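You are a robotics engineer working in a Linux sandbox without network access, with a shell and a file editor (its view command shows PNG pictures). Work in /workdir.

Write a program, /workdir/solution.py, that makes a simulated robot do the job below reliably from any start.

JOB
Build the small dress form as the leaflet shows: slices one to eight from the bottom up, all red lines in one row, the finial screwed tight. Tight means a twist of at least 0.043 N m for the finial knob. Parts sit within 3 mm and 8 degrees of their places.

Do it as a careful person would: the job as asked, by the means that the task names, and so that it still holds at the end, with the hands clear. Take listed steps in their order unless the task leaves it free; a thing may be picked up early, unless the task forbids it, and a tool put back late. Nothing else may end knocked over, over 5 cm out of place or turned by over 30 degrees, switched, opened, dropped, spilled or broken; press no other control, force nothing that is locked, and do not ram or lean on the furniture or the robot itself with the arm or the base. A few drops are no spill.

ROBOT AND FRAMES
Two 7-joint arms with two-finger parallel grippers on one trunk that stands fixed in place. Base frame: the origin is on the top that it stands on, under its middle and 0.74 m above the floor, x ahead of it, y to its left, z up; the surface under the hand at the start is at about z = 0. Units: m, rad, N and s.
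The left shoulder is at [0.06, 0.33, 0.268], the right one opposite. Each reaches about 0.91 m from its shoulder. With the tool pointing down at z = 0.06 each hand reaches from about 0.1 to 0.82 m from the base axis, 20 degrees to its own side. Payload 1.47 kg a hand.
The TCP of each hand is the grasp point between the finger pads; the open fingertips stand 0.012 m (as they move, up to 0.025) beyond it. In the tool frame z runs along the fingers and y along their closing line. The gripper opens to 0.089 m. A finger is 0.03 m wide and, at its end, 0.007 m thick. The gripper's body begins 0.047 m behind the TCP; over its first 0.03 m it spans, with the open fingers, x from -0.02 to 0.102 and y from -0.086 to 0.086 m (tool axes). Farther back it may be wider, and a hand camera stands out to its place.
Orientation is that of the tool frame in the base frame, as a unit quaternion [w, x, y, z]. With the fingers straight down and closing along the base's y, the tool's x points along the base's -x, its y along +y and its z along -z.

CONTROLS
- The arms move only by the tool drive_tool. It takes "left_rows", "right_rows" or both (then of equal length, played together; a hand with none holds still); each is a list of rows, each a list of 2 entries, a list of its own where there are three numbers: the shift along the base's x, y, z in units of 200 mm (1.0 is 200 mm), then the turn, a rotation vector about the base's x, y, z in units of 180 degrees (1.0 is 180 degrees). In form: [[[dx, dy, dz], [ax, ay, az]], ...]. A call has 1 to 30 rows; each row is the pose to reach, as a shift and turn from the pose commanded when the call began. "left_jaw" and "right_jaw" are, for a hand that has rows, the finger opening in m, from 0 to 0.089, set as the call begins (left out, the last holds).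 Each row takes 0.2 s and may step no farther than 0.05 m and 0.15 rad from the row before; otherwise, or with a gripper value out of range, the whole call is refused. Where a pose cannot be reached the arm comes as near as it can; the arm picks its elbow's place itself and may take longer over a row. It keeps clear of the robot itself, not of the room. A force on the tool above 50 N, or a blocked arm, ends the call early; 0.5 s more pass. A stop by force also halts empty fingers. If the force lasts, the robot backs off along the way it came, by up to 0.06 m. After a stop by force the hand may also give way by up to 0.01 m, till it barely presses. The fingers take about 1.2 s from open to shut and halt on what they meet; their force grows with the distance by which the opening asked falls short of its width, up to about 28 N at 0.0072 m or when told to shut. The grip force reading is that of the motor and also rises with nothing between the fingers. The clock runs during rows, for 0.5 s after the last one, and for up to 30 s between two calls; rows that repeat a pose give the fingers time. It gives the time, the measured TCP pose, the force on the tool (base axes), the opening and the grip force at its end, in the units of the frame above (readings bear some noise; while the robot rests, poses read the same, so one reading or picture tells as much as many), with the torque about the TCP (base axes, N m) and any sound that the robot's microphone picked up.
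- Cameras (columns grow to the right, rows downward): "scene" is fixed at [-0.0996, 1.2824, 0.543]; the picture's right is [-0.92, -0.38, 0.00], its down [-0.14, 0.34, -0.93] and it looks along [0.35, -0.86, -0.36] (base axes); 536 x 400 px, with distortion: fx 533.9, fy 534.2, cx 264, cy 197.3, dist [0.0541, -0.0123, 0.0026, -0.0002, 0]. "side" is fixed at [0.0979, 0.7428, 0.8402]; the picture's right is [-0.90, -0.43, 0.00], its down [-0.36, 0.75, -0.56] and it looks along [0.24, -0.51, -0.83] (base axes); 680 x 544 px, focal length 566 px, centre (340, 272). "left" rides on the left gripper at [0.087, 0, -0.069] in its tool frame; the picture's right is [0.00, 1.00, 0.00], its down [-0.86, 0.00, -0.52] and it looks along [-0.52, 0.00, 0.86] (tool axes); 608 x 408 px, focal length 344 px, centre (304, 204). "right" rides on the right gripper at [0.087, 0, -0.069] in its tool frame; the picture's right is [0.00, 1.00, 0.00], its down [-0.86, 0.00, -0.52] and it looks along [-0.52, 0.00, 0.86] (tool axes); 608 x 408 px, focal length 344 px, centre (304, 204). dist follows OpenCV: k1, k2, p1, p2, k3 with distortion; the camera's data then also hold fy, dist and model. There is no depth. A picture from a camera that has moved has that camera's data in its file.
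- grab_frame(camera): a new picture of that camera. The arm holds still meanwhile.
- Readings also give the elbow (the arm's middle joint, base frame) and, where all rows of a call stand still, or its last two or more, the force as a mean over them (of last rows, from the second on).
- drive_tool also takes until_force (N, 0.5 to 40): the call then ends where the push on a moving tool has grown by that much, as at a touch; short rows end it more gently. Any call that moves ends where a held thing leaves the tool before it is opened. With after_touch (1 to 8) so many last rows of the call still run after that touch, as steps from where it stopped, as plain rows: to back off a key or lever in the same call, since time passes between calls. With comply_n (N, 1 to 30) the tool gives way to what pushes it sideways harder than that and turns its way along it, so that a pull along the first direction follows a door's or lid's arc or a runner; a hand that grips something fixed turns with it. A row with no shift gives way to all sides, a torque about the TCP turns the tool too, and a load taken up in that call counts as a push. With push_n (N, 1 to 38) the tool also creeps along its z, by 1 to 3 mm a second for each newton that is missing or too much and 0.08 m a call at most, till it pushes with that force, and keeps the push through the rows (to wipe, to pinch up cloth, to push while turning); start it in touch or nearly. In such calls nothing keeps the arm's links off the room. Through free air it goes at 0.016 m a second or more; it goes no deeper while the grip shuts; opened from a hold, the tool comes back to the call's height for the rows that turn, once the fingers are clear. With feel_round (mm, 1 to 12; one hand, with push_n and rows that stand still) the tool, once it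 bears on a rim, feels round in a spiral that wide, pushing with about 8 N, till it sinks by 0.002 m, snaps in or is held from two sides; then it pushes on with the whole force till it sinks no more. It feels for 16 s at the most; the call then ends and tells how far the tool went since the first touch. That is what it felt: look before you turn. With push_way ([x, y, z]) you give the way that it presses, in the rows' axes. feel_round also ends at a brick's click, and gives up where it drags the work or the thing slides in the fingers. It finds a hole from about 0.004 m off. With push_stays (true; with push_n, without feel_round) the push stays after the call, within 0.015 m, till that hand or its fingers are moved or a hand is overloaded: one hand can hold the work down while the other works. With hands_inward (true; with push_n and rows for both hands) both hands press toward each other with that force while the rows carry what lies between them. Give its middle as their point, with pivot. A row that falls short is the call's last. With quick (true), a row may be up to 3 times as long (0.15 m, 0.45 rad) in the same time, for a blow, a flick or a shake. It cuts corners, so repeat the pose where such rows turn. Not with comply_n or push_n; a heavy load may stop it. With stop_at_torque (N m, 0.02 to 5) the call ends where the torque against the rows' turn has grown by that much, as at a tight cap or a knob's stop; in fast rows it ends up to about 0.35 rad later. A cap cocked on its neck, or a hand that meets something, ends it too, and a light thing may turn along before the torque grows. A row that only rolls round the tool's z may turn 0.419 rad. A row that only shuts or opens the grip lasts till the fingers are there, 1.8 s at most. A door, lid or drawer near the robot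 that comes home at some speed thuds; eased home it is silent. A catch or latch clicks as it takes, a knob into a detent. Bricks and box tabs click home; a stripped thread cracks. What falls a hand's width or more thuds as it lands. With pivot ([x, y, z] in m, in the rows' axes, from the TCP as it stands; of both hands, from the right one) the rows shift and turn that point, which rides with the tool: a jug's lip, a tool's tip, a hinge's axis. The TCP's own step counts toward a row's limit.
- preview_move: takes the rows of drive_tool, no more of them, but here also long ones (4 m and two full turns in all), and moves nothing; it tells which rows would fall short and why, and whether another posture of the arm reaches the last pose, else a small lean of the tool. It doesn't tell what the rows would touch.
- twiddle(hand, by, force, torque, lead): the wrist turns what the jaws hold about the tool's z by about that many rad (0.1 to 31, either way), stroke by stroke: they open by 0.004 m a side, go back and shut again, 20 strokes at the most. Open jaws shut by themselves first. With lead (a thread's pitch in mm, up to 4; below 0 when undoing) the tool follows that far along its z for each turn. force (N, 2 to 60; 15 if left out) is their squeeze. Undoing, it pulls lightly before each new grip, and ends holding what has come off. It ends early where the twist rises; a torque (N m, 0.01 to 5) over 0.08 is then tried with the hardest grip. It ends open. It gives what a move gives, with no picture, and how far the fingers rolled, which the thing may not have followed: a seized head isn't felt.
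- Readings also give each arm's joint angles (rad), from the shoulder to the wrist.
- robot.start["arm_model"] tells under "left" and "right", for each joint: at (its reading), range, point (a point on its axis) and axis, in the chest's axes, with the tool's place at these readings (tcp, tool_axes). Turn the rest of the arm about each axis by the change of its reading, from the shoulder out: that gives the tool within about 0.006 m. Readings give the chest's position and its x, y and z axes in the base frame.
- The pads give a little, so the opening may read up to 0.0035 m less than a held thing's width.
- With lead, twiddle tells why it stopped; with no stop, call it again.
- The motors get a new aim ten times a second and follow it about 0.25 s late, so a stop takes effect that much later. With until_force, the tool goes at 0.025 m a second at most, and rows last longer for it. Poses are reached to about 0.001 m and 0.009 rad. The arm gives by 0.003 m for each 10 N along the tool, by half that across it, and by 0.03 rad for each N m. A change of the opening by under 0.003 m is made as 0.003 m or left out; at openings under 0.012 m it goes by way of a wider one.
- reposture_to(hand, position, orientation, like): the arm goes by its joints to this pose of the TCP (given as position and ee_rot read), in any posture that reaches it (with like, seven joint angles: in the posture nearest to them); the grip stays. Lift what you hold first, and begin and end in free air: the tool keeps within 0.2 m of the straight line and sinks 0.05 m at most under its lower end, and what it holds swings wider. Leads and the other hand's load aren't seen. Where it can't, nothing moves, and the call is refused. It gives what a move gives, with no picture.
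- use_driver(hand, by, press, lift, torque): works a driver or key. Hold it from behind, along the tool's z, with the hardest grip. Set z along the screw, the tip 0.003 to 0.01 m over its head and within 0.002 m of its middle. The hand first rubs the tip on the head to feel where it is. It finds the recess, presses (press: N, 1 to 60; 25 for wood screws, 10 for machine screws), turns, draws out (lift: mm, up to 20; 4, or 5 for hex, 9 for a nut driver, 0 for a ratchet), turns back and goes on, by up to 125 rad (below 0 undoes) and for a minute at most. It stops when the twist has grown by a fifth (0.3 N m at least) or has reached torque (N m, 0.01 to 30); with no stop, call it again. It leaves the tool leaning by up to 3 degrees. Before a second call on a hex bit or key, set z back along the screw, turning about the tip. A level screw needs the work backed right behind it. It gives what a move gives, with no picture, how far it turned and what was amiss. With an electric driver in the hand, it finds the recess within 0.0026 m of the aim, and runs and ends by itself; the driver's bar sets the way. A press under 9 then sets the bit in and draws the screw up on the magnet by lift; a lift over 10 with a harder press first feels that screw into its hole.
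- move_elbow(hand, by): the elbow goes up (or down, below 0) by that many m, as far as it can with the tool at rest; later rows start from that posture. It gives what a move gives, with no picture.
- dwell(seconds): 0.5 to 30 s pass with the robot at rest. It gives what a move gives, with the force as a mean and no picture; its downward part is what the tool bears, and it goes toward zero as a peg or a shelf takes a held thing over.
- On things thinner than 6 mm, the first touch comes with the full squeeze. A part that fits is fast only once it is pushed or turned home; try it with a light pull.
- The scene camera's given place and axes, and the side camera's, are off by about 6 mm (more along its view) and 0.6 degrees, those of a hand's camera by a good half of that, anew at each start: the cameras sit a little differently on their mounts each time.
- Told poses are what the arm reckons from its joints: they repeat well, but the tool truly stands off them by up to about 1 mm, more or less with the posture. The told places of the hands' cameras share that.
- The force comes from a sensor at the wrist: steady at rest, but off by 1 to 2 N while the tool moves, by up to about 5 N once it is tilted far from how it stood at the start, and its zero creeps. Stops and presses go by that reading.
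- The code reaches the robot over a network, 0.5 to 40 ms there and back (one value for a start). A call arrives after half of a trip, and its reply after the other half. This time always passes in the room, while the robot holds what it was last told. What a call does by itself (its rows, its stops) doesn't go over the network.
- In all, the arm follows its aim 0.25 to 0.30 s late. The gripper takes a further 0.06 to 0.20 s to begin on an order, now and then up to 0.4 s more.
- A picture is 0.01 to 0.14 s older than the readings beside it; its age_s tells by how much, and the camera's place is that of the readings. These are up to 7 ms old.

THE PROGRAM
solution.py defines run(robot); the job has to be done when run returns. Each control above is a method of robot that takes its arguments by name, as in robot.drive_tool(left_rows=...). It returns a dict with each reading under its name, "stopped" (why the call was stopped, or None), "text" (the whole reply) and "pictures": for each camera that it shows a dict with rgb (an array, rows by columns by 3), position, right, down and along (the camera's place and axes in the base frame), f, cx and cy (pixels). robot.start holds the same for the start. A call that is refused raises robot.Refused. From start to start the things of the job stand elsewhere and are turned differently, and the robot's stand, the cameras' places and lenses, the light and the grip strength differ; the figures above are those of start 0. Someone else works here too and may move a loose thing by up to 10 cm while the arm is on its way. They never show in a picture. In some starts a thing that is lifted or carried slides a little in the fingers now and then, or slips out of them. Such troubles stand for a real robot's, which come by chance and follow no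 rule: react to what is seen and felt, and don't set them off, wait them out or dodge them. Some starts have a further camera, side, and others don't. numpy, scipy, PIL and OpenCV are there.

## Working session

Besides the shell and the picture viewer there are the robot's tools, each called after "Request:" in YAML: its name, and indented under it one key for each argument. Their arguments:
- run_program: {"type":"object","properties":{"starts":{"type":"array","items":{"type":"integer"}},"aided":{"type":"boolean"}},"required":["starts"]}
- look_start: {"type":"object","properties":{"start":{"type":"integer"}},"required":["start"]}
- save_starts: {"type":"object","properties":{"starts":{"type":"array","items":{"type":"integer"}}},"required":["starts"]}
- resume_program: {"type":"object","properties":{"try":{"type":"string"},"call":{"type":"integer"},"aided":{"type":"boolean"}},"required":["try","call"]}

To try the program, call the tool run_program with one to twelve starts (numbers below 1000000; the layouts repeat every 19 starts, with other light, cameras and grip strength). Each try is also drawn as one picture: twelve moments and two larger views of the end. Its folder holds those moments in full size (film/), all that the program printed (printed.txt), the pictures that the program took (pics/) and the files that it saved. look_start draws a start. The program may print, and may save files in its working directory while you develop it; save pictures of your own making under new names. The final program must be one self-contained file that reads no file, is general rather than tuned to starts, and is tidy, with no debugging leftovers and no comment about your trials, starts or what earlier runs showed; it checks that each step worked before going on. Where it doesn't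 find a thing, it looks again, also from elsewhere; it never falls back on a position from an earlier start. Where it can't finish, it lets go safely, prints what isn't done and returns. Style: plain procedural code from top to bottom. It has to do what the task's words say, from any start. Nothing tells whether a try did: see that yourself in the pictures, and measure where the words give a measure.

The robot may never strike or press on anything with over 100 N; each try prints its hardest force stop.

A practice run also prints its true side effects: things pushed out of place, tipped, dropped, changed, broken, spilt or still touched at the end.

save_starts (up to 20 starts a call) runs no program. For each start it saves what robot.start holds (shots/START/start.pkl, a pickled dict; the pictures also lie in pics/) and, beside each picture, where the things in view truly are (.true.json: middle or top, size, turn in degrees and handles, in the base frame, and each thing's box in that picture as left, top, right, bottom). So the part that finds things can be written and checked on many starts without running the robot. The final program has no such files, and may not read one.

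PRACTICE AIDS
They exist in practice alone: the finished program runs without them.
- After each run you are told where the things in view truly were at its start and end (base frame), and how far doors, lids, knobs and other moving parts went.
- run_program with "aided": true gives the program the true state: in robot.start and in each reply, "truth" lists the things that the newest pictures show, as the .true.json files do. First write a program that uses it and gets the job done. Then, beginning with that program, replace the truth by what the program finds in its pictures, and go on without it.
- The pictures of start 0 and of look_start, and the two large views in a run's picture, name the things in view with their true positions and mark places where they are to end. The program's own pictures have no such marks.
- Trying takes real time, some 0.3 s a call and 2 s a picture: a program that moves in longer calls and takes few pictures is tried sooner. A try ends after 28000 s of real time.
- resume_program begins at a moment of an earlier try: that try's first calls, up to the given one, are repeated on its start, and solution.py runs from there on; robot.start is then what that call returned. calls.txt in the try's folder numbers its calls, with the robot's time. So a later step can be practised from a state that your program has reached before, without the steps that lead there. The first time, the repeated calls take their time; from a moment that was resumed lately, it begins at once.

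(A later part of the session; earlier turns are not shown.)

```bash
cd /workdir; cat src/d_move.py src/e_parts.py
```

```text
# ---------------------------------------------------------------- moving

def call(job, control, **arguments):
    reply = getattr(job["robot"], control)(**arguments)
    job["now"].update(reply)
    return reply


def tool_pose(job, hand):
    T = shift(*job["now"][hand + "_position"])
    T[:3, :3] = Rotation.from_quat(np.roll(job["now"][hand + "_ee_rot"], -1)).as_matrix()
    return T


def jaw_of(job, hand):
    return job["now"][hand + "_grip_width"]


def drive(job, hand, rows, **options):
    """Plays rows of (shift, rotation vector), both taken from where the hand is now."""
    rows = [[(np.asarray(move) / 0.2).tolist(), (np.asarray(spin) / np.pi).tolist()] for move, spin in rows]
    return call(job, "drive_tool", **{hand + "_rows": rows}, **options)


def rows_to(job, hand, goal, stride):
    here = tool_pose(job, hand)
    move, spin = (goal - here)[:3, 3], rotvec(goal @ inverse(here))
    count = int(np.clip(np.ceil(max(np.linalg.norm(move) / stride, np.linalg.norm(spin) / 0.13)), 1, 30))
    return [(move * part, spin * part) for part in np.arange(1, count + 1) / count]


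def glide(job, hand, goal, stride=0.025, **options):
    """A short straight move. True if the hand arrived."""
    reply = drive(job, hand, rows_to(job, hand, goal, stride), **options)
    return not reply["stopped"] and np.linalg.norm((goal - tool_pose(job, hand))[:3, 3]) < 0.004


def set_jaw(job, hand, width):
    drive(job, hand, [(np.zeros(3), np.zeros(3))], **{hand + "_jaw": float(np.clip(width, 0, OPEN))})


def stroke_postures(job, hand, strokes, Q, near):
    """Follows each stroke (a few tool poses in a line) from rough angles Q.

    Gives the joint angles at its start and its clearance, which is negative where the arm can't make the stroke.
    """
    path, valid = [], True
    for goals in strokes.swapaxes(0, 1):
        Q, reached = solve_joints(job["arm"][hand], goals, Q)
        path, valid = path + [Q], valid & reached
    valid &= np.abs(np.diff(path, axis=0)).max((0, 2), initial=0) < 1.2
    gaps = np.full(len(Q), -1.0)
    if valid.any():
        gaps[valid] = np.min([clearance(job, hand, Q[valid], near) for Q in path], 0)
    return path[0], gaps


def postures(job, hand, strokes, near=None):
    """For each stroke of a tool that points down, the best joint angles at its start and its clearance."""
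    strokes = np.array(strokes)
    best, gaps = np.zeros((len(strokes), 7)), np.full(len(strokes), -1.0)
    for swivel in (0, 0.45, -0.45, 0.9, -0.9, 1.3, -1.3):
        todo = np.flatnonzero(gaps < 0.02)
        if len(todo) == 0:
            break
        Q, gap = stroke_postures(job, hand, strokes[todo], elbow_up(job["arm"][hand], strokes[todo, 0], swivel), near)
        better = gap > gaps[todo] + 0.003
        best[todo[better]], gaps[todo[better]] = Q[better], gap[better]
    return best, gaps


def route(job, hand, start, end):
    """Postures that lead from start to end by straight joint moves, or None."""
    need = np.minimum(0.02, clearance(job, hand, np.array([start, end])) - 0.003)

    def free(a, b, at_a=0.02, at_b=0.02):
        span = np.abs(a - b).max()
        part = np.linspace(0, 1, int(span / 0.05) + 2)
        wanted = np.minimum(0.02, np.minimum(at_a + 0.01 * span * part, at_b + 0.01 * span * (1 - part)))
        Q = a + part[:, None] * (b - a)
        return all(np.all(clearance(job, hand, Q[k::4]) >= wanted[k::4]) for k in range(min(4, len(Q))))

    if free(start, end, *need):
        return [end]
    rng = np.random.default_rng(0)
    centres = np.array([start, end, (start + end) / 2])[rng.integers(0, 3, 900)]
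    vias = centres + rng.normal(size=(900, 7)) * [0.4, 0.3, 0.3, 0.3, 0.2, 0.3, 0.6]
    limits = job["arm"][hand]["range"]
    vias = np.clip(vias, limits[:, 0] + 0.1, limits[:, 1] - 0.1)
    level = tool_poses(job["arm"][hand], np.vstack([start, end, vias]))[:, 2, 2]
    vias = vias[level[2:] < max(-0.8, level[:2].max() + 0.1)]
    vias = vias[clearance(job, hand, vias) > 0.03]
    weight = np.array([1, 1.5, 1, 1.5, 1, 1, 0.2])
    length = [np.linalg.norm((vias - q) * weight, axis=1) for q in (start, end)]
    for via in vias[np.argsort(length[0] + length[1])[:40]]:
        if free(start, via, at_a=need[0]) and free(via, end, at_b=need[1]):
            return [via, end]
    firsts = [via for via in vias[np.argsort(length[0])[:40]] if free(start, via, at_a=need[0])]
    lasts = [via for via in vias[np.argsort(length[1])[:40]] if free(via, end, at_b=need[1])]
    pairs = sorted(((a, b) for a in firsts for b in lasts), key=lambda p: np.linalg.norm((p[0] - p[1]) * weight))
    for a, b in pairs[::max(1, len(pairs) // 80)]:
        if free(a, b):
            return [a, b, end]
    return None


def travel(job, hand, goal, posture=None):
    """A long move through free air. True if the hand arrived."""
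    if posture is None:
        (posture,), (gap,) = postures(job, hand, [[goal]])
        if gap < 0.002:
            return False
    path = route(job, hand, joints(job, hand), posture)
    if path is None:
        return False
    for Q, T in zip(path, [*tool_poses(job["arm"][hand], np.array(path))[:-1], goal]):
        quaternion = np.roll(Rotation.from_matrix(T[:3, :3]).as_quat(), 1)
        try:
            reply = call(job, "reposture_to", hand=hand, position=T[:3, 3].tolist(),
                         orientation=quaternion.tolist(), like=Q.tolist())
        except job["robot"].Refused:
            return False
        if reply["stopped"]:
            return False
    return np.linalg.norm((goal - tool_pose(job, hand))[:3, 3]) < 0.004


def park(job, hand):
    """Takes the arm out of the other's way."""
    side = 1 if hand == "left" else -1
    for x, y, z in ((0.36, 0.42, 0.28), (0.3, 0.36, 0.3), (0.4, 0.32, 0.3)):
        goal = pointing_down(x, job["room"]["middle"] + side * y, z, np.pi)
        if np.linalg.norm((goal - tool_pose(job, hand))[:3, 3]) < 0.01 or travel(job, hand, goal):
            return True
    return False


def look(job, hand):
    picture = call(job, "grab_frame", camera=hand)["pictures"][hand]
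    tool = told_camera(picture) @ inverse(job["told mount"][hand])
    return make_view(picture, tool, job["mount"][hand], jaw_of(job, hand))


# ---------------------------------------------------------------- the parts (sizes in mm)
# A part's frame: origin under its middle, z up, the red line toward -y, the thick peg toward -x.

SLICES = [f"slice {number}" for number in range(1, 9)]
ORDER = ["foot", "stem", "plate", *SLICES, "neck block", "finial"]
SECTIONS = np.array([(40.0, 25.0, 27.0), (41.6, 25.8, 29.8), (38.1, 24.6, 27.3), (30.9, 21.5, 20.5),
                     (28.4, 21.2, 19.1), (33.0, 26.6, 20.5), (37.0, 31.9, 22.3), (42.8, 23.8, 22.6)])
BULGES = np.array([(1.3, 0.9, 1.2), (1.1, 1.0, 0.8), (1.1, 0.4, 0.1), (-0.1, -0.3, 0.0),
                   (0.8, -0.7, 0.3), (0.1, -0.1, 0.4), (0.7, 0.8, 1.1)])
SHOULDER = [(0, 42.8, 23.8, 22.6), (4, 44.6, 22.4, 22.0), (8, 45.2, 20.3, 21.1), (12, 42.3, 17.8, 19.5),
            (15, 36.6, 16.6, 17.8), (18, 30.9, 14.9, 15.8)]
RED_WIDTHS = [10.4, 10.0, 8.3, 7.1, 7.5, 9.4, 10.0, 11.0]
RED = np.array([0.75, -1.25, 0.5], np.float32)
BRASS = np.array([0.3, 0.8, -0.6], np.float32)
DARK = np.array([-0.4, -0.4, -0.2], np.float32)
DIGITS = """
...---.. ..-++-.. .-###+.. ..-###-. .------. ........ .+####+. ...--...
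..-+#-.. .-####+. .+#+##-. ..-###-. .+####-. ..-++-.. .+++##+. .-####-.
.-###-.. .+#+-##. .++--#+. ..+#+#-. .+#+--.. .-####-. ....+#+. .+#++#+.
..-+#-.. .##--##. ....+#+. ..#++#-. .+#--... .+#--#+. ...-##-. .+#--#+.
...+#-.. .-+.-#+. ...-##-. .-#-+#-. .+####-. .+#-.--. ...-#+.. .+#-+#+.
...+#-.. ....+#-. ...-##-. .+#.+#-. .+#++#+. .##---.. ...+#-.. .-####-.
...+#-.. ...-#+.. ....+#+. .++.+#-. .--.-#+. .#####-. ..-##... .+#++#-.
...+#-.. ..-##-.. .++.-#+. .#+-+#+. ....-#+. .##++#+. ..-#+... .+#--#+.
...+#-.. ..+#-... .##.-#+. -######. .++.-#+. .##--#+. ..+#-... .+#.-#+.
...+#-.. .-##-... .+#+##-. .---+#+. .##--#+. .##--#+. ..##-... .+#--#+.
...+#-.. .+####+. .-+##+.. ....+#-. .+####-. .+#++#+. .-##.... .-####-.
...++-.. .++++++. ........ .....-.. ..++++.. .-####-. ..--.... ..+++-..
""".split()


def oval(z, half_length, front, back, power=2.27, count=64):
    angle = (np.arange(count) + 0.5) * 2 * np.pi / count
    x, y = np.cos(angle), np.sin(angle)
    radius = (np.abs(x) ** power + np.abs(y) ** power) ** (-1 / power)
    return np.column_stack([half_length * radius * x, np.where(y < 0, front, back) * radius * y, np.full(count, z)])


def turned(profile, x=0.0, count=32):
    return np.array([oval(z, r, r, r, 2, count) + [x, 0, 0] for z, r in profile])


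def square_peg(bottom, top, half):
    return np.array([[(x, y, z) for x, y in ((half, half), (-half, half), (-half, -half), (half, -half))]
                     for z in (bottom, top)])


def round_pegs(z):
    return [turned([(z, r), (z + 6.6, r)], x, 16) for x, r in ((-12, 4.55), (12, 3.25))]


def solid(pieces, rise, period, red=(), red_width=0.0):
    """A model made of convex pieces, each a pile of rings, with a red line along the (y, z) points of red.

    The next part sits higher by rise. The part looks the same after a turn by period.
    """
    vertices, built = np.zeros((0, 3)), []
    for rings in pieces:
        index = len(vertices) + np.arange(rings.size // 3).reshape(rings.shape[:2])
        ahead = np.roll(rings, -1, 1)
        sides = unit(np.cross(ahead[1:] - rings[:-1], rings[1:] - ahead[:-1]))
        above = np.concatenate([sides[1:], np.broadcast_to(UP, sides[:1].shape)])
        edges = np.stack([np.stack([index[1:], np.roll(index[1:], -1, 1)], 2), np.stack([index[:-1], index[1:]], 2)])
        normals = np.stack([np.stack([sides, above], 2), np.stack([sides, np.roll(sides, 1, 1)], 2)])
        sharp = normals.prod(3).sum(3) < 0.62
        built.append({"index": index.ravel(), "edges": edges[sharp], "normals": normals[sharp],
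                      "red": np.zeros(sharp.sum(), bool)})
        vertices = np.vstack([vertices, rings.reshape(-1, 3)])
    body = built[0]
    for side in (1, -1) if len(red) else ():
        path = np.column_stack([np.full(len(red), side * red_width / 2), red])
        index = len(vertices) + np.arange(len(path))
        outward = unit(np.cross([1, 0, 0], np.diff(path, axis=0)))
        body["edges"] = np.vstack([body["edges"], np.column_stack([index[:-1], index[1:]])[:, ::side]])
        body["normals"] = np.vstack([body["normals"], np.stack([outward, outward], 1)])
        body["red"] = np.append(body["red"], np.ones(len(outward), bool))
        vertices = np.vstack([vertices, path])
    return {"vertices": vertices / 1000, "pieces": built, "rise": rise / 1000, "period": period,
            "body": pieces[0].reshape(-1, 3) / 1000, "radius": np.hypot(*vertices[:, :2].T).max() / 1000}


def slice_rings(k):
    if k == 7:
        return SHOULDER
    return [(18 * u, *((1 - u) * SECTIONS[k] + u * SECTIONS[k + 1] + 4 * u * (1 - u) * BULGES[k]))
            for u in np.linspace(0, 1, 5)]


def slice_model(k):
    rings = slice_rings(k)
    if k < 7:
        pegs, red, digit_at = round_pegs(18), rings, (0, -13)
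    else:
        pegs, red, digit_at = [square_peg(18, 24.4, 4.0)], rings[:4], (19, 0)
    model = solid([np.array([oval(*ring) for ring in rings]), *pegs], 18, 2 * np.pi,
                  [(-front, z) for z, _, front, _ in red], RED_WIDTHS[k])
    ink = np.pad([[".-+#".index(c) / 3 for c in row] for row in DIGITS[k::8]], 1)
    x, y = np.meshgrid(np.arange(-4.5, 5), np.arange(6.5, -7, -1))
    return marked(model, x + digit_at[0], y + digit_at[1], 18 + 0 * x, cv2.GaussianBlur(ink, (0, 0), 0.5), DARK)


def marked(model, x, y, z, ink, colour):
    """Adds the print by which a part and its front are known: how much of the colour lies at which points."""
    model["mark"] = np.column_stack([x.ravel(), y.ravel(), z.ravel()]) / 1000
    model["ink"], model["colour"] = unit((ink - ink.mean()).ravel()), colour
    return model


def lined(model, near, far):
    """Adds a red line on the part's top, between two (y, z) points, as its mark."""
    x, part = np.meshgrid(np.arange(-6.0, 7), np.linspace(0, 1, 10))
    y, z = (a + (b - a) * part for a, b in zip(near, far))
    return marked(model, x, y, z, np.exp(-(x / 1.6) ** 2), RED)


def studded(model):
    """Adds the brass stud on the neck block as its mark."""
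    radius, angle = np.meshgrid([0.7, 1.6, 7.5, 10.0], np.arange(12) * np.pi / 6)
    return marked(model, radius * np.cos(angle), radius * np.sin(angle), np.where(radius < 3, 22, 15), 1.0 * (radius < 3), BRASS)


MODELS = {
    "foot": lined(solid([turned([(0, 55.3), (5.9, 55.3), (8.8, 52.3), (18, 12)], count=72), square_peg(18, 27.5, 5.1)],
                        18, 2 * np.pi, [(-52, 9.2), (-24, 13.2), (-17, 16.4)], 2.8), (-24, 13.2), (-48, 9.8)),
    "stem": solid([turned([(0, 14), (12.6, 14), (20.4, 9)]), turned([(20.4, 9), (27.6, 13.1)]),
                   square_peg(28, 34.3, 5.1)], 28, np.pi / 2),
    "plate": lined(solid([np.array([oval(z, *SECTIONS[0]) for z in (0, 12)]), *round_pegs(12)],
                         12, 2 * np.pi, [(-25.3, 0), (-25.3, 12.3), (-11, 12.3)], 2.1), (-12, 12.3), (-22, 12.3)),
    **{name: slice_model(k) for k, name in enumerate(SLICES)},
    "neck block": studded(solid([turned([(0, 12.8), (14.9, 12.6)]), turned([(16, 2.8), (23.5, 2.6)], count=16)], 16, 0)),
    "finial": solid([turned([(0, 8.9), (4, 9.7), (8, 10.5), (12, 10.9), (15, 10.5), (18, 9.1), (20, 5.2), (21, 2)])],
                    21, 0),
    "torso": solid([np.array([oval(*ring) for ring in slice_rings(k)]) + [0, 0, 57.5 + 18 * k] for k in range(7, 1, -1)],
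                   202, 2 * np.pi)}
SEATS = dict(zip(ORDER, np.cumsum([0] + [MODELS[name]["rise"] for name in ORDER])))
```

```bash
cd /workdir; cat src/f_fit.py src/g_find.py
```

```text
# ---------------------------------------------------------------- fitting a part's outline to pictures

def told_camera(picture):
    T = shift(*picture["position"])
    T[:3, :3] = Rotation.from_matrix(np.column_stack([picture[k] for k in ("right", "down", "along")])).as_matrix()
    return T


def make_view(picture, tool, mount, jaw):
    return {"rgb": picture["rgb"].astype(np.float32), "f": picture["f"], "centre": (picture["cx"], picture["cy"]),
            "tool": tool, "mount": mount, "jaw": jaw, "covers": []}


def camera_of(view):
    return view["tool"] @ view["mount"]


def project(view, points, T=np.eye(4)):
    local = apply(inverse(camera_of(view)) @ T, points)
    return local[..., :2] / np.maximum(local[..., 2:], 0.005) * view["f"] + view["centre"]


def cast(view, pixel, z):
    """The point at height z that a pixel shows."""
    camera = camera_of(view)
    ray = camera[:3, :3] @ np.append((np.asarray(pixel) - view["centre"]) / view["f"], 1)
    return camera[:3, 3] + ray * (z - camera[2, 3]) / min(ray[2], -1e-6)


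def pixels(image, places):
    flat = np.asarray(places, np.float32).reshape(-1, 2)
    padded = np.resize(flat, (len(flat) // 1024 + 1, 1024, 2))
    values = cv2.remap(image, padded, None, cv2.INTER_LINEAR, borderMode=cv2.BORDER_REPLICATE)
    return values.reshape(-1, *image.shape[2:])[:len(flat)].reshape(*np.shape(places)[:-1], *image.shape[2:])


def hull_of(places):
    return cv2.convexHull(places.astype(np.float32), returnPoints=False)[:, 0]


def depth_inside(hull, places):
    """How deep pixels lie inside a convex polygon (negative outside)."""
    inward = unit((np.roll(hull, -1, 0) - hull)[:, ::-1] * [-1, 1])
    return (places @ inward.T - (hull * inward).sum(1)).min(1)


def finger_covers(view):
    """Polygons that the two fingers hide."""
    tip, half = fingertip(view["jaw"]), view["jaw"] / 2
    covers = []
    for side in (-1, 1):
        corners = [[x, side * (half + y), tip + z] for x in (-0.016, 0.016)
                   for y, z in ((0, 0), (0.007, 0), (0, -0.05), (0.016, -0.05))]
        places = project(view, corners, view["tool"])
        covers.append(places[hull_of(places)])
    return covers


def in_sight(view, places, margin=3.0):
    size = np.array(view["rgb"].shape[1::-1])
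    seen = np.all((places > margin) & (places < size - 1 - margin), axis=1)
    for cover in finger_covers(view) + view["covers"]:
        seen &= depth_inside(cover, places) < -margin
    return seen


def outline(view, model, T, spacing=3.0):
    """Points on the part's visible edges, with their pixels and their normals in the picture."""
    vertices = model["vertices"]
    places = project(view, vertices, T)
    eye = apply(inverse(T), camera_of(view)[:3, 3])
    ends, red, owners, hulls = [], [], [], []
    for number, piece in enumerate(model["pieces"]):
        hull = piece["index"][hull_of(places[piece["index"]])]
        sight = unit(eye - vertices[piece["edges"][:, 0]])
        facing = np.einsum("ek,efk->ef", sight, piece["normals"]).min(1) > 0.12
        ends += [np.column_stack([hull, np.roll(hull, -1)]), piece["edges"][facing]]
        red += [np.zeros(len(hull), bool), piece["red"][facing]]
        owners.append(np.full(len(hull) + facing.sum(), number))
        hulls.append(places[hull])
    ends, red, owners = np.vstack(ends), np.concatenate(red), np.concatenate(owners)
    along = places[ends[:, 1]] - places[ends[:, 0]]
    length = np.linalg.norm(along, axis=1)
    passed = np.cumsum(length)
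    marks = np.arange(min(spacing, passed[-1]) / 2, passed[-1], max(spacing, passed[-1] / 600))
    edge = np.searchsorted(passed, marks)
    part = (1 - (passed[edge] - marks) / length[edge])[:, None]
    points = vertices[ends[edge, 0]] * (1 - part) + vertices[ends[edge, 1]] * part
    places = project(view, points, T)
    seen = in_sight(view, places)
    share = seen.mean()
    for number, hull in enumerate(hulls[1:], 1):
        seen &= (owners[edge] >= number) | (depth_inside(hull, places) < -1.5)
    edge = edge[seen]
    return {"points": points[seen], "places": places[seen], "normals": unit(along[edge, ::-1] * [1, -1]),
            "red": red[edge], "owners": owners[edge], "share": share}


def edge_profiles(view, line, reach):
    """The strength of colour steps along each normal, every half pixel within reach."""
    offsets = np.arange(-reach - 2, reach + 2.1, 0.5)
    across = line["normals"][:, ::-1] * [1, -1]
    places = (line["places"][:, None, None] + offsets[:, None, None] * line["normals"][:, None, None]
              + np.array([-1.2, 0, 1.2])[:, None] * across[:, None, None])
    colours = pixels(view["rgb"], places).mean(2)
    taps = np.arange(-4, 5) * np.exp(-np.arange(-4, 5) ** 2 / 4.5)
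    steps = np.lib.stride_tricks.sliding_window_view(colours, 9, axis=1) @ (2 * taps / (taps @ np.arange(-4, 5)))
    strength = np.where(line["red"][:, None], np.maximum(steps @ RED, 0), np.linalg.norm(steps, axis=2))
    level = colours.mean((1, 2))[:, None]
    return offsets[4:-4], strength * np.sqrt(150 / (level + 30))


def find_edges(view, line, reach):
    """For each outline point, how far along its normal the likeliest edge lies, and a weight."""
    offsets, strength = edge_profiles(view, line, reach)
    before, here, after = strength[:, :-2], strength[:, 1:-1], strength[:, 2:]
    merit = np.where((here >= before) & (here > after), here ** 0.7 * np.exp(-(offsets[1:-1] / reach) ** 2), 0)
    rows, best = np.arange(len(merit)), merit.argmax(1)
    before, here, after = before[rows, best], here[rows, best], after[rows, best]
    offset = offsets[1:-1][best] + 0.25 * (before - after) / np.minimum(before - 2 * here + after, -1e-6)
    weight = (merit[rows, best] > 0) * here ** 2 / (here ** 2 + 8.0 ** 2)
    return np.clip(offset, -reach, reach), weight / (1 + (3 * offset / reach) ** 2) ** 2


def edge_maps(view):
    """For eight directions, how clearly each pixel shows an edge across that direction (0 to 1)."""
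    if "maps" not in view:
        smooth = cv2.GaussianBlur(view["rgb"], (0, 0), 1.1)
        across, down = (cv2.Sobel(smooth, cv2.CV_32F, dx, 1 - dx, scale=1 / 8) for dx in (1, 0))
        xx, xy, yy = (cv2.transform(a * b, np.ones((1, 3))) for a, b in ((across, across), (across, down), (down, down)))
        steps = np.array([np.sqrt(np.abs(c * c * xx + 2 * c * s * xy + s * s * yy)) for c, s in
                          np.float32([(np.cos(angle), np.sin(angle)) for angle in np.arange(8) * np.pi / 8])])
        view["maps"] = np.maximum(steps - np.roll(steps, 4, 0), 0) / (steps + 3)
    return view["maps"]


def outline_scores(view, line, moves):
    """How well the outline lies on edges when it is moved by each of these whole pixel steps."""
    maps = edge_maps(view)
    _, height, width = maps.shape
    direction = np.round(np.arctan2(*line["normals"].T[::-1]) * 8 / np.pi).astype(int) % 8
    columns, rows = np.round(line["places"]).astype(int).T
    columns, rows = np.clip(columns + moves[:, :1], 0, width - 1), np.clip(rows + moves[:, 1:], 0, height - 1)
    return maps.ravel()[(direction * height + rows) * width + columns].mean(1)


def find_shift(view, line, reach):
    """The pixel step within reach that best lays the whole outline on edges, and its score."""
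    steps = np.arange(-reach, reach + 1)
    moves = np.stack(np.meshgrid(steps, steps), 2).reshape(-1, 2)
    scores = outline_scores(view, line, moves)
    return moves[scores.argmax()], scores.max()


def twist(step):
    return shift(*step[:3]) @ turn(*step[3:])


def edge_terms(view, model, T, reach):
    """The outline's errors and weights, and its slopes for small motions of the part, the camera and the tool."""
    line = outline(view, model, T)
    if len(line["points"]) < 12:
        return np.zeros(0), np.zeros(0), np.zeros((0, 18))
    if reach > 9:
        move, score = find_shift(view, line, reach)
        error = line["normals"] @ move
        weight = np.full(len(error), 8 * (score > 0.25) / len(error))
    else:
        error, weight = find_edges(view, line, reach)
    seen_from = inverse(camera_of(view)) @ T
    points = apply(seen_from, line["points"])
    depth, normals = points[:, 2:], line["normals"]
    gradient = view["f"] / depth * np.hstack([normals, -(normals * points[:, :2]).sum(1, keepdims=True) / depth])
    slopes = []
    for frame, sign in ((inverse(seen_from), 1), (np.eye(4), -1), (view["mount"], -1)):
        way = sign * gradient @ frame[:3, :3].T
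        slopes += [way, np.cross(apply(frame, points), way)]
    return error, weight, np.hstack(slopes)


def refine(views, name, T, slack, reaches=(6, 5, 4, 3, 2, 2), mount_slack=(1e-7,) * 6):
    """Fits a part's pose, and if it is given slack the camera's mount, to pictures of one hand.

    A slack tells how far each of x, y, z and the three turns may be off. Returns the pose and the mount.
    """
    count = 12 + 6 * len(views)
    spread = np.concatenate([slack, mount_slack, np.tile([0.0004] * 3 + [0.0008] * 3, len(views))])
    state = np.zeros(count)
    for reach in reaches:
        normal, pull = np.diag(spread ** -2.0), -state / spread ** 2
        for k, view in enumerate(views):
            index = np.r_[:12, 12 + 6 * k:18 + 6 * k]
            if reach > 9:
                edge_maps(view)
            moved = {**view, "mount": view["mount"] @ twist(state[6:12]), "tool": view["tool"] @ twist(state[index[12:]])}
            error, weight, slopes = edge_terms(moved, MODELS[name], T @ twist(state[:6]), reach)
            normal[np.ix_(index, index)] += slopes.T @ (slopes * weight[:, None])
            pull[index] += slopes.T @ (weight * error)
        state += np.linalg.solve(normal, pull)
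    return T @ twist(state[:6]), views[0]["mount"] @ twist(state[6:12])


def mark_shades(view, name, poses):
    """For each pose, the picture's pattern at the place of the part's mark, without its level and contrast."""
    model = MODELS[name]
    local = (inverse(camera_of(view)) @ poses).astype(np.float32)
    x, y, z = (local[:, :3, :3] @ model["mark"].T.astype(np.float32) + local[:, :3, 3:]).swapaxes(0, 1)
    scale = view["f"] / np.maximum(z, 0.005)
    places = np.stack([x * scale + view["centre"][0], y * scale + view["centre"][1]], 2)
    shade = pixels(cv2.transform(view["rgb"], model["colour"][None]), places)
    shade -= shade.mean(1, keepdims=True)
    return shade / np.sqrt((shade ** 2).sum(1, keepdims=True) + 9 * shade.shape[1])


def mark_score(view, name, poses):
    """For each pose, how well the picture shows the part's digit or red line there (-1 to 1)."""
    return mark_shades(view, name, poses) @ MODELS[name]["ink"]


def edge_score(view, name, T):
    """How well the picture shows the part's outline at this pose (0 to 1)."""
    line = outline(view, MODELS[name], T)
    return find_shift(view, line, 1)[1] if line["share"] > 0.35 and len(line["points"]) > 12 else 0.0


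def search(view, name, T, reach, yaws=(0.0,)):
    """The level pose, within reach (m) of T and turned by one of the yaws, whose outline fits best."""
    best, best_score = T, -1.0
    middle = apply(T, MODELS[name]["rise"] / 2 * UP)
    reach = int(reach * view["f"] / np.linalg.norm(middle - camera_of(view)[:3, 3])) + 1
    for yaw in yaws:
        line = outline(view, MODELS[name], T @ turn(0, 0, yaw))
        if len(line["points"]) > 12:
            move, score = find_shift(view, line, reach)
            if score > best_score:
                place = cast(view, project(view, middle) + move, middle[2])
                best, best_score = shift(*(place - middle)) @ T @ turn(0, 0, yaw), score
    return best


# ---------------------------------------------------------------- recognising parts

def dark_spots(view, channel, size, z):
    """Places at height z that look dark in a colour channel over about this radius, the darkest first."""
    eye = camera_of(view)[:3, 3]
    scale = min(1.0, 4.5 * (eye[2] - z) / (size * view["f"]))
    weight = np.ones(view["rgb"].shape[:2], np.float32)
    for cover in finger_covers(view) + view["covers"]:
        cv2.fillConvexPoly(weight, np.round(cover).astype(np.int32), 0.0)
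    weight = cv2.erode(weight, np.ones((7, 7)))
    shade, weight = (cv2.GaussianBlur(cv2.resize(image, None, fx=scale, fy=scale, interpolation=cv2.INTER_AREA), (0, 0), 2.7)
                     for image in (np.log(view["rgb"][..., channel] + 12) * weight, weight))
    xx, xy, yy = (cv2.Sobel(shade / (weight + 1e-4), cv2.CV_32F, 2 - k, k, scale=0.25) for k in range(3))
    depth = (xx + yy - np.hypot(xx - yy, 2 * xy)) * (weight > 0.6)
    rows, columns = np.nonzero((depth == cv2.dilate(depth, np.ones((7, 7)))) & (depth > 0.002))
    found = (np.column_stack([columns, rows])[np.argsort(-depth[rows, columns])] + 0.5) / scale - 0.5
    places = np.array([cast(view, pixel, z) for pixel in found]).reshape(-1, 3)
    length = np.linalg.norm(places - eye, axis=1)
    return places[(length < 0.55) & (eye[2] - z > 0.6 * length)]


def level_poses(places, yaws):
    poses = np.tile(np.eye(4), (len(places), len(yaws), 1, 1))
    poses[..., :3, :3] = Rotation.from_rotvec(np.outer(yaws, UP)).as_matrix()
    poses[..., :3, 3] = np.asarray(places)[:, None]
    return poses.reshape(-1, 4, 4)


def measure(views, name, T, reach, tilt=0.002):
    """Fits a part that stands within reach of T to the views."""
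    keyed = MODELS[name]["period"] > 0
    T = search(views[-1], name, T, reach, np.radians([0, -5, 5, -10, 10]) if keyed else [0])
    return refine(views, name, T, [0.003, 0.003, 0.003, tilt, tilt, 0.1 if keyed else 1e-5])[0]


def slice_guesses(view, names, place):
    """Names and poses of the slices whose digit may be the dark patch at this place."""
    poses = level_poses(place + np.mgrid[-3:4, -3:4, :1].reshape(3, -1).T * 0.0013, np.arange(36) * np.pi / 18)
    shades = mark_shades(view, SLICES[0], poses @ shift(*-MODELS[SLICES[0]]["mark"].mean(0)))
    guesses = []
    for name in names:
        scores = shades @ MODELS[name]["ink"]
        first = scores.argmax()
        second = np.argmax(scores * (poses[:, :3, 0] @ poses[first, :3, 0] < 0))
        guesses += [(scores[k], name, poses[k] @ shift(*-MODELS[name]["mark"].mean(0))) for k in (first, second)]
    guesses.sort(key=lambda guess: -guess[0])
    return [(name, T) for score, name, T in guesses[:4] if score > max(0.7, guesses[0][0] - 0.15)]


def outline_guess(view, name, place):
    """The pose at which a dark part would best explain the dark patch at this place."""
    model = MODELS[name]
    T = shift(*place - model["rise"] / 2 * UP)
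    T = search(view, name, T, 0.3 * model["radius"] + 0.004, np.arange(12 if name == "plate" else 1) * np.pi / 12)
    if name == "stem":
        return search(view, name, T, 0.001, np.arange(6) * np.pi / 12)
    if model["period"]:
        yaws = np.arange(120) * np.pi / 60
        tries = T @ level_poses(np.zeros((1, 3)), yaws if name == "foot" else yaws[np.abs(np.sin(yaws)) < 0.2])
        return tries[mark_score(view, name, tries).argmax()]
    return T


def figure(view, name, T):
    """How cleanly a dark part's silhouette parts from its surroundings (0 to 1); 0 if the colour isn't the part's."""
    places = project(view, MODELS[name]["vertices"], T)
    low, high = places.min(0), places.max(0)
    grid = (low + high) / 2 + np.mgrid[-0.7:0.7:24j, -0.7:0.7:24j].reshape(2, -1).T * (high - low)
    grid = grid[in_sight(view, grid)]
    pieces = [places[piece["index"]] for piece in MODELS[name]["pieces"]]
    depth = np.max([depth_inside(piece[hull_of(piece)], grid) for piece in pieces], 0) / (high - low).mean()
    colours = np.log(pixels(view["rgb"], grid) + 8)
    inside, outside = colours[depth > 0.02], colours[(depth < -0.02) & (depth > -0.15)]
    if min(len(inside), len(outside)) < 20:
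        return 0.0
    own, around = np.median(inside, 0), np.median(outside, 0)
    reddish, yellowish = own[:2] - own[1:]
    material = reddish < 0.2 if name == "foot" else reddish > 0.08 and (yellowish > 0.62) == (name == "finial")
    if not material or own[2] > around[2] - 0.1:
        return 0.0
    way = (np.eye(3) - 0.8 / 3) @ (own - around)
    between = way @ (own + around) / 2
    return max(0.0, np.mean(inside @ way > between) - np.mean(outside @ way > between))


def likeness(view, name, T):
    """How clearly the view shows this loose part at this pose: 1 to 2, or 0 if it doesn't."""
    signs = [mark_score(view, name, T[None])[0]] if "mark" in MODELS[name] else []
    if name not in SLICES and not (name == "plate" and signs[0] > 0.88):
        signs.insert(0, figure(view, name, T))
    edge = edge_score(view, name, T)
    if edge < 0.42 or signs[0] < 0.6 or signs[-1] < 0.45 or edge + np.mean(signs) < (1.25 if name == "stem" else 1.33):
        return 0.0
    return edge + np.mean(signs) - 0.1 * (name == "stem")


def recognise(view, names, floor, allowed):
    """Sightings (likeness, name, pose, view) of upright parts at about this floor height, at places that are allowed."""
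    guesses = []
    for group, channel, size, z, most in ((SLICES, 0, 0.005, 0.018, 24), (["plate"], 2, 0.03, 0.006, 5),
                                          (["stem", "neck block", "finial"], 2, 0.013, 0.01, 8), (["foot"], 2, 0.05, 0.009, 3)):
        wanted = [name for name in group if name in names]
        places = dark_spots(view, channel, size, floor + z) if wanted else np.zeros((0, 3))
        for place in places[allowed(places)][:most]:
            guesses += (slice_guesses(view, wanted, place) if group is SLICES else
                        [(name, outline_guess(view, name, place)) for name in wanted])
    sightings = []
    for name, T in guesses:
        if edge_score(view, name, search(view, name, T, 0.002, [0, -0.1, 0.1])) > 0.33:
            T = measure([view], name, T, 0.004)
            sightings.append((likeness(view, name, T), name, T, view))
    view.pop("maps", None)
    return [sighting for sighting in sightings if sighting[0] > 0]


def roughness(view, points):
    """How steeply the picture changes at each point: small on bare wood or felt, nan where it is hidden."""
    shade = cv2.GaussianBlur(np.log(view["rgb"] + 20), (0, 0), 1.3)
    slope = np.hypot(*(cv2.Sobel(shade, cv2.CV_32F, dx, 1 - dx, scale=1 / 8) for dx in (1, 0))).max(2)
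    places = project(view, points)
    seen = in_sight(view, places.reshape(-1, 2)).reshape(places.shape[:-1])
    return np.where(seen, pixels(slope, places), np.nan)


def covered_by(view, name, T):
    """The view with what this part hides left out."""
    places = project(view, MODELS[name]["vertices"], T)
    return {**view, "covers": [places[hull_of(places)]]}
```

```bash
cd /workdir; cat src/h_survey.py src/i_setup.py src/j_grasp.py
```

```text
# ---------------------------------------------------------------- looking round

def fixed_balls(job):
    """What stands on the table and may hide a part: the arms' columns, the camera stand and the form."""
    columns = [arm["balls"][arm["link"] == 0] for arm in job["arm"].values()]
    return np.vstack([*columns, pedestal_balls()[:20], form_balls(job)])


def on_open_table(job, places):
    """Which places lie on the table, clear of the robot, the leaflet and the form."""
    aside, ahead = places[:, 1] - job["room"]["middle"], job["room"]["leaflet"] - places[:, 0]
    free = ball_gaps(places[:, None], 0.012, fixed_balls(job)) > 0
    return free & (places[:, 0] > -0.05) & (ahead > np.where(np.abs(aside) < 0.25, -0.01, -0.15)) & (aside > -0.68)


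def table_spots(job, x, y, reach_x, reach_y):
    """A grid of places round (x, y) at which a part might stand."""
    spots = np.mgrid[x - reach_x:x + reach_x:0.025, y - reach_y:y + reach_y:0.025, 0.02:0.021].reshape(3, -1).T
    return spots[on_open_table(job, spots)]


def spots_shown(job, hand, tool, spots, distance):
    """Which spots the hand's camera would show well from this pose."""
    view = {**job["lens"][hand], "tool": tool, "mount": job["mount"][hand], "jaw": jaw_of(job, hand), "covers": []}
    eye, balls = camera_of(view)[:3, 3], fixed_balls(job)
    rays = spots - eye
    length = np.linalg.norm(rays, axis=1)
    shown = in_sight(view, project(view, spots), 0.035 * view["f"] / distance)
    shown &= (length < 1.25 * distance) & (rays[:, 2] < -0.72 * length)
    along = np.clip(unit(rays) @ (balls[:, :3] - eye).T, 0, length[:, None] - 0.02)
    passing = np.sqrt(np.abs(((balls[:, :3] - eye) ** 2).sum(1) - along * (2 * unit(rays) @ (balls[:, :3] - eye).T - along)))
    return shown & np.all(passing > balls[:, 3] + 0.01, axis=1)


def views_over(job, hand, spots, distance):
    """Moves the hand from one vantage to the next till its camera has shown the spots, and yields each view."""
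    rng, tools = job["chance"], []
    for spot in spots[rng.integers(0, len(spots), 120)] if len(spots) else ():
        inward = job["arm"][hand]["point"][0] - spot
        tool = pointing_down(*spot, np.arctan2(inward[1], inward[0]) + rng.uniform(-1.9, 1.9), rng.uniform(-0.3, 0.3))
        camera = tool @ job["mount"][hand]
        tools.append(shift(*(spot - apply(camera, [0, -0.12 * distance, distance]))) @ tool)
    if not tools:
        return
    Q, gaps = postures(job, hand, np.array(tools)[:, None])
    tools, Q = np.array(tools)[gaps > 0.015], Q[gaps > 0.015]
    shown = np.array([spots_shown(job, hand, tool, spots, distance) for tool in tools]).reshape(len(tools), len(spots))
    while shown.sum(1).max(initial=0) > min(2, len(spots) // 4):
        best = np.argmax(shown.sum(1) / (4 + np.abs(Q - joints(job, hand)).max(1)))
        if travel(job, hand, tools[best], Q[best]):
            yield look(job, hand)
            shown[:, shown[best]] = False
        shown[best] = False


def hands_near(job, y):
    return HANDS if y > job["room"]["middle"] else HANDS[::-1]


def views_round(job, T, height=0.0, distance=0.27):
    """Yields views of the table at some height: round the pose T if there is one, then all over."""
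    middle = job["room"]["middle"]
    areas = [] if T is None else [(hand, T[0, 3], T[1, 3], 0.125, 0.125) for hand in hands_near(job, T[1, 3])]
    for reach_x, reach_y in ((0.26, 0.22), (0.36, 0.34)):
        areas += [(hand, 0.26, middle + side * reach_y, reach_x, reach_y) for hand, side in (("right", -1), ("left", 1))]
    for hand, *area in areas:
        park(job, other_hand(hand))
        yield from views_over(job, hand, table_spots(job, *area) + height * UP, distance)


def loose_parts(job):
    return ORDER[ORDER.index(job["top"]) + 1:]


def whereabouts(job):
    """The likeliest pose of each loose part that has been seen, and the view of it. No two share a place."""
    found = {}
    for _, name, T, view in sorted(job["sightings"], key=lambda sighting: -sighting[0]):
        if name not in found and all(np.linalg.norm((T - other)[:2, 3]) > 0.018 for other, _ in found.values()):
            found[name] = T, view
    return found


def forget(job, name):
    job["sightings"] = [sighting for sighting in job["sightings"] if sighting[1] != name]


def look_for(job, names, T=None):
    """Looks round till these parts have been seen. True if they have."""
    views = views_round(job, T)
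    while not set(names) <= set(whereabouts(job)):
        view = next(views, None)
        if view is None:
            return False
        job["sightings"] += recognise(view, loose_parts(job), 0.003, lambda places: on_open_table(job, places))
    return True


def find_form(job):
    """Looks for the foot, or for the highest slice on it. True if found."""
    name = "foot" if SEATS[job["top"]] < SEATS["slice 1"] else min(job["top"], "slice 8", key=ORDER.index)
    start = shift(0.3, job["room"]["middle"] - 0.1, 0) if job["form"] is None else job["form"]
    for view in views_round(job, start, SEATS[name], 0.36 - 0.6 * SEATS[name]):
        found = recognise(view, [name], SEATS[name], lambda places: on_open_table({**job, "form": None}, places))
        if found:
            T = max(found, key=lambda sighting: sighting[0])[2]
            job["form"] = upright(T[0, 3], T[1, 3], 0, yaw_of(T))
            return True
    return False


# ---------------------------------------------------------------- getting ready

def new_job(robot):
    """All that is known about the robot and the work. The room is taken as tight till it has been seen."""
    job = {"robot": robot, "now": dict(robot.start), "chance": np.random.default_rng(0),
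           "arm": {hand: build_arm(robot.start, hand) for hand in HANDS}, "room": {"leaflet": 0.42, "middle": 0.15},
           "form": None, "top": "foot", "sightings": [], "tried grips": []}
    pictures = robot.start["pictures"]
    job["told mount"] = {hand: inverse(tool_pose(job, hand)) @ told_camera(pictures[hand]) for hand in HANDS}
    job["mount"] = dict(job["told mount"])
    job["lens"] = {hand: make_view(pictures[hand], None, None, 0) for hand in HANDS}
    return job


def leaflet_edge(job, views):
    """How far ahead the leaflet begins: where, behind the foot, the yellow of the wood gives way to paper."""
    room = job["room"]
    points = np.moveaxis(np.mgrid[room["leaflet"] - 0.05:0.62:0.005, -0.08:0.081:0.01, :1], 0, -1)[:, :, 0]
    points[..., 1] += room["middle"]
    yellow = []
    for view in views:
        places = project(view, points)
        seen = in_sight(view, places.reshape(-1, 2)).reshape(places.shape[:2])
        yellow.append(np.ma.array(np.log(pixels(view["rgb"], places) + 8) @ [1, 0, -1], mask=~seen))
    profile = np.ma.median(np.ma.hstack(yellow), axis=1).filled(0.0)
    drop = np.convolve(profile, [-0.25] * 4 + [0.25] * 4, "valid")
    return points[4 + drop.argmax(), 0, 0] - 0.012 if drop.max() > 0.15 else room["leaflet"]


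def calibrate(job, hand):
    """Views the foot from all round to learn how the hand's camera truly sits. False if the foot didn't stay."""
    x, y, _ = job["form"][:3, 3]
    vantages = [(0.9, 0.08), (1.7, 0.2), (2.5, 0.07), (3.0, 0.1), (-2.5, 0.2), (-1.7, 0.08), (-0.9, 0.16), (0, 0.1)]
    tools = np.array([pointing_down(x, y, 0.01, yaw, lean) @ shift(0, 0, -back)
                      for yaw, back in vantages for lean in (0, 0.35, -0.3)])
    Q, gaps = postures(job, hand, tools[:, None], "table")
    chosen = np.argmax(gaps.reshape(-1, 3) > 0.012, axis=1) + 3 * np.arange(len(vantages))
    views = []
    for k in chosen[np.argsort(-Q[chosen, 6] * np.sign(joints(job, hand)[6]))]:
        if gaps[k] > 0.012 and travel(job, hand, tools[k], Q[k]):
            views.append(look(job, hand))
            if edge_score(views[-1], "foot", measure(views[-1:], "foot", job["form"], 0.025, 0.02)) < 0.35:
                return False
    if len(views) < 4:
        return False
    T, mount = refine(views, "foot", job["form"], [0.01, 0.01, 0.0005, 0.002, 0.002, 0.1],
                      (25, 10, 9, 9, 7, 6, 5, 4, 3, 2, 2), [0.005] * 3 + [0.01] * 3)
    views = [{**view, "mount": mount} for view in views]
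    if min(edge_score(view, "foot", T) for view in views) < 0.45:
        return False
    job["mount"][hand], job["form"] = mount, upright(T[0, 3], T[1, 3], 0, yaw_of(T))
    job["room"]["leaflet"] = leaflet_edge(job, views)
    return True


def get_ready(job):
    """Finds the foot, calibrates both hand cameras on it and surveys the parts. True if building can begin."""
    for hand in HANDS:
        set_jaw(job, hand, 0.02)
    if not find_form(job):
        return False
    x, y, _ = job["form"][:3, 3]
    job["room"] = {"leaflet": max(job["room"]["leaflet"] - 0.01, x + 0.12), "middle": y}
    for hand in HANDS:
        for attempt in range(5):
            park(job, other_hand(hand))
            if calibrate(job, hand):
                break
            if attempt == 4 or not find_form(job):
                return False
    look_for(job, loose_parts(job))
    return True


# ---------------------------------------------------------------- taking a part

LEANS = (0.3, -0.3, 0.45, -0.45, 0.6)


def grips(name, leans):
    """Ways to hold a part, each (the tool's pose in the part's frame, the width held, a drawback).

    Keyed parts are held by their pegs, round ones by the body.
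    """
    model = MODELS[name]
    over = model["rise"] + 0.001
    if not model["period"]:
        holds = [(0, 0.0055, yaw, off, 2 * model["radius"], 0.3 * abs(off))
                 for yaw in np.arange(12) * np.pi / 6 for off in ((0, 0.007, -0.007) if leans == (0,) else (0,))]
    elif name in ("stem", "slice 8"):
        holds = [(0, over, yaw, 0, 0.0102 if name == "stem" else 0.008, 0) for yaw in np.arange(4) * np.pi / 2]
    else:
        holds = [(-0.00065, over, yaw, 0, 0.0316, 0) for yaw in (np.pi / 2, -np.pi / 2)]
        holds += [(-0.012, over, yaw + side, 0, 0.009, 0.011) for yaw in (-0.5, 0, 0.5) for side in (0, np.pi)]
    return [(pointing_down(x, 0, z + 0.005 * abs(np.sin(lean)), yaw, lean)
             @ shift(off + 0.01 * np.sign(lean), 0, -fingertip(width)), width, drawback + 0.01 * abs(lean))
            for x, z, yaw, off, width, drawback in holds for lean in leans]


def seat_of(job, name):
    return job["form"] @ shift(0, 0, SEATS[name])


def seat_turns(name):
    """The turns about the form's axis with which a part may be brought to its seat."""
    return [turn(0, 0, yaw) for yaw in np.arange(0, 6.2, MODELS[name]["period"] or np.pi / 6)]


def seat_stroke(name, seat, held):
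    """The tool's poses for setting a part on: beside and above the seat, on it, and any rolls needed there."""
    tool = seat @ inverse(held)
    aside = apply(held, MODELS[name]["body"])[:, 0].max() + 0.012
    rolled = [seat @ turn(0, 0, -roll) @ inverse(held) for roll in (0.8, 1.6) if name == "neck block"]
    return [shift(0, 0, 0.05) @ tool @ shift(-max(aside, 0.03), 0, 0), tool, *rolled]


def crowding(view, name, T, tools, width):
    """For each tool pose, how much stands where the fingers would come down beside a round part."""
    x, y = np.meshgrid(np.arange(-0.018, 0.0181, 0.002), width / 2 + np.arange(0.001, 0.017, 0.002))
    prints = np.vstack([np.column_stack([x.ravel(), side * y.ravel(), np.full(x.size, 0.022)]) for side in (1, -1)])
    slope = roughness(covered_by(view, name, T), np.array([apply(tool, prints) for tool in tools]))
    return np.maximum(np.nan_to_num(slope, nan=0.03) - 0.025, 0).mean(1)


def choose_grip(job, hand, name, leans, to_seat):
    """The hand's best grip on a part as (tool in the part's frame, width, posture above it), or None."""
    T, view = whereabouts(job)[name]
    options, widths, drawbacks = (np.array(column) for column in zip(*grips(name, leans)))
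    tools = T @ options
    Q, gaps = postures(job, hand, np.stack([tools @ shift(0, 0, -0.07), tools], 1), "table")
    if to_seat and MODELS[name]["period"]:
        strokes = [seat_stroke(name, seat_of(job, name) @ spin, inverse(G)) for G in options for spin in seat_turns(name)]
        gaps = np.minimum(gaps, postures(job, hand, strokes, "form")[1].reshape(len(options), -1).max(1))
    elif to_seat:
        strokes = [seat_stroke(name, seat_of(job, name) @ spin, inverse(options[0])) for spin in seat_turns(name)]
        gaps = np.minimum(gaps, postures(job, hand, strokes, "form")[1].max())
    if not MODELS[name]["period"]:
        drawbacks = drawbacks + 1.5 * crowding(view, name, T, tools, widths[0])
    for part, tried in job["tried grips"]:
        drawbacks = drawbacks + 0.02 * (part == name) * (np.abs(tools - tried).max((1, 2)) < 0.1)
    best = np.argmax(np.minimum(gaps, 0.015) - drawbacks - 0.0005 * np.abs(Q[:, 6]) - (gaps <= 0))
    return (options[best], widths[best], Q[best]) if gaps[best] > 0 else None


def back_off(job, hand, distance=0.06):
    return glide(job, hand, tool_pose(job, hand) @ shift(0, 0, -distance), 0.015)


def holding(job, hand, width):
    return abs(jaw_of(job, hand) - width) < 0.003


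def let_go(job, hand):
    set_jaw(job, hand, jaw_of(job, hand) + 0.012)
    back_off(job, hand)


def pick(job, hand, name, G, width, posture):
    """Measures a part from close by and takes it. Gives its pose in the tool's frame, or None."""
    T = whereabouts(job)[name][0]
    set_jaw(job, hand, width + 0.012)
    job["tried grips"].append((name, T @ G))
    if not travel(job, hand, T @ G @ shift(0, 0, -0.07), posture):
        return None
    forget(job, name)
    views = [look(job, hand)]
    T = measure(views, name, T, 0.012)
    if not likeness(views[0], name, T):
        back_off(job, hand, 0.03)
        return None
    glide(job, hand, T @ G @ shift(0, 0, -0.03), 0.012, until_force=6)
    views.append(look(job, hand))
    T = measure(views, name, T, 0.003)
    if edge_score(views[1], name, T) < 0.35:
        back_off(job, hand)
        return None
    T = upright(T[0, 3], T[1, 3], TRAY * (T[2, 3] > TRAY / 2), yaw_of(T))
    glide(job, hand, T @ G, 0.005, until_force=6)
    if np.linalg.norm((T @ G - tool_pose(job, hand))[:3, 3]) < 0.0025:
        set_jaw(job, hand, 0)
        held = inverse(tool_pose(job, hand)) @ T
        if holding(job, hand, width):
            back_off(job, hand)
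            return held if holding(job, hand, width) else None
        set_jaw(job, hand, width + 0.012)
    back_off(job, hand)
    return None


def lower(job, hand, goal, force):
    """Sinks slowly to just under goal, or till the tool meets something. Gives the height left above goal."""
    rows = rows_to(job, hand, shift(0, 0, -0.003) @ goal, 0.001)
    across, spin = rows[-1]
    rows = [([*across[:2] * min(1, (k + 1) / 3), move[2]], spin * min(1, (k + 1) / 3)) for k, (move, _) in enumerate(rows)]
    drive(job, hand, rows, until_force=force)
    return (tool_pose(job, hand) - goal)[2, 3]


def free_spots(job, hand, name):
    """A few bare places, well within the hand's reach, that have room for the part; the roomiest first."""
    room, step = job["room"], 0.0025
    grid = np.stack(np.mgrid[0.05:0.6:step, room["middle"] - 0.55:room["middle"] + 0.45:step, 0.004:0.005], 3)[:, :, 0]
    spots = grid.reshape(-1, 3)
    away = cdist(spots[:, :2], [job["arm"][hand]["point"][0, :2], job["arm"][other_hand(hand)]["point"][0, :2],
                                (0.05, 0), job["form"][:2, 3], whereabouts(job)[name][0][:2, 3]])
    aside = spots[:, 1] - room["middle"]
    handy = np.all(away[:, :4] > [0.22, 0.22, 0.16, 0.15], axis=1) & (away[:, 0] < 0.55) & (aside < 0.37) \
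        & ((spots[:, 0] < room["leaflet"] - 0.05) | (np.abs(aside) > 0.33)) & (spots[:, 0] < room["leaflet"] + 0.08)
    for wanted in (handy & (away[:, 4] < 0.28), handy):
        for view in views_over(job, hand, spots[wanted][::97], 0.33):
            bare = (roughness(view, grid) < 0.04).astype(np.uint8)
            space = cv2.distanceTransform(bare, cv2.DIST_L2, 5).ravel() * step
            space *= wanted & (np.linalg.norm(spots - camera_of(view)[:3, 3], axis=1) < 0.4)
            fit = np.argsort(-space)[:np.sum(space > max(MODELS[name]["radius"] + 0.007, 0.035))]
            if len(fit):
                return [shift(x, y, 0) for x, y, _ in spots[fit[::len(fit) // 5 + 1]]]
    return []


def put_down(job, hand, name, held, width, places):
    """Stands the held part on the table at the first of these poses that the hand can serve, turned as suits it."""
    for place in places:
        poses = place @ level_poses(np.zeros((1, 3)), np.arange(12) * np.pi / 6)
        tools = poses @ inverse(held)
        Q, gaps = postures(job, hand, np.stack([shift(0, 0, 0.06) @ tools, tools, tools @ shift(0, 0, -0.06)], 1), "table")
        best = np.argmax(np.minimum(gaps, 0.03) - 0.001 * np.abs(Q - joints(job, hand)).max(1))
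        if gaps[best] > (0.005 if place is not places[-1] else -0.003) \
                and travel(job, hand, shift(0, 0, 0.06) @ tools[best], Q[best]):
            glide(job, hand, shift(0, 0, 0.016) @ tools[best], 0.012, until_force=6)
            lower(job, hand, tools[best], 4)
            let_go(job, hand)
            return poses[best]
        if not holding(job, hand, width):
            break
    return None
```

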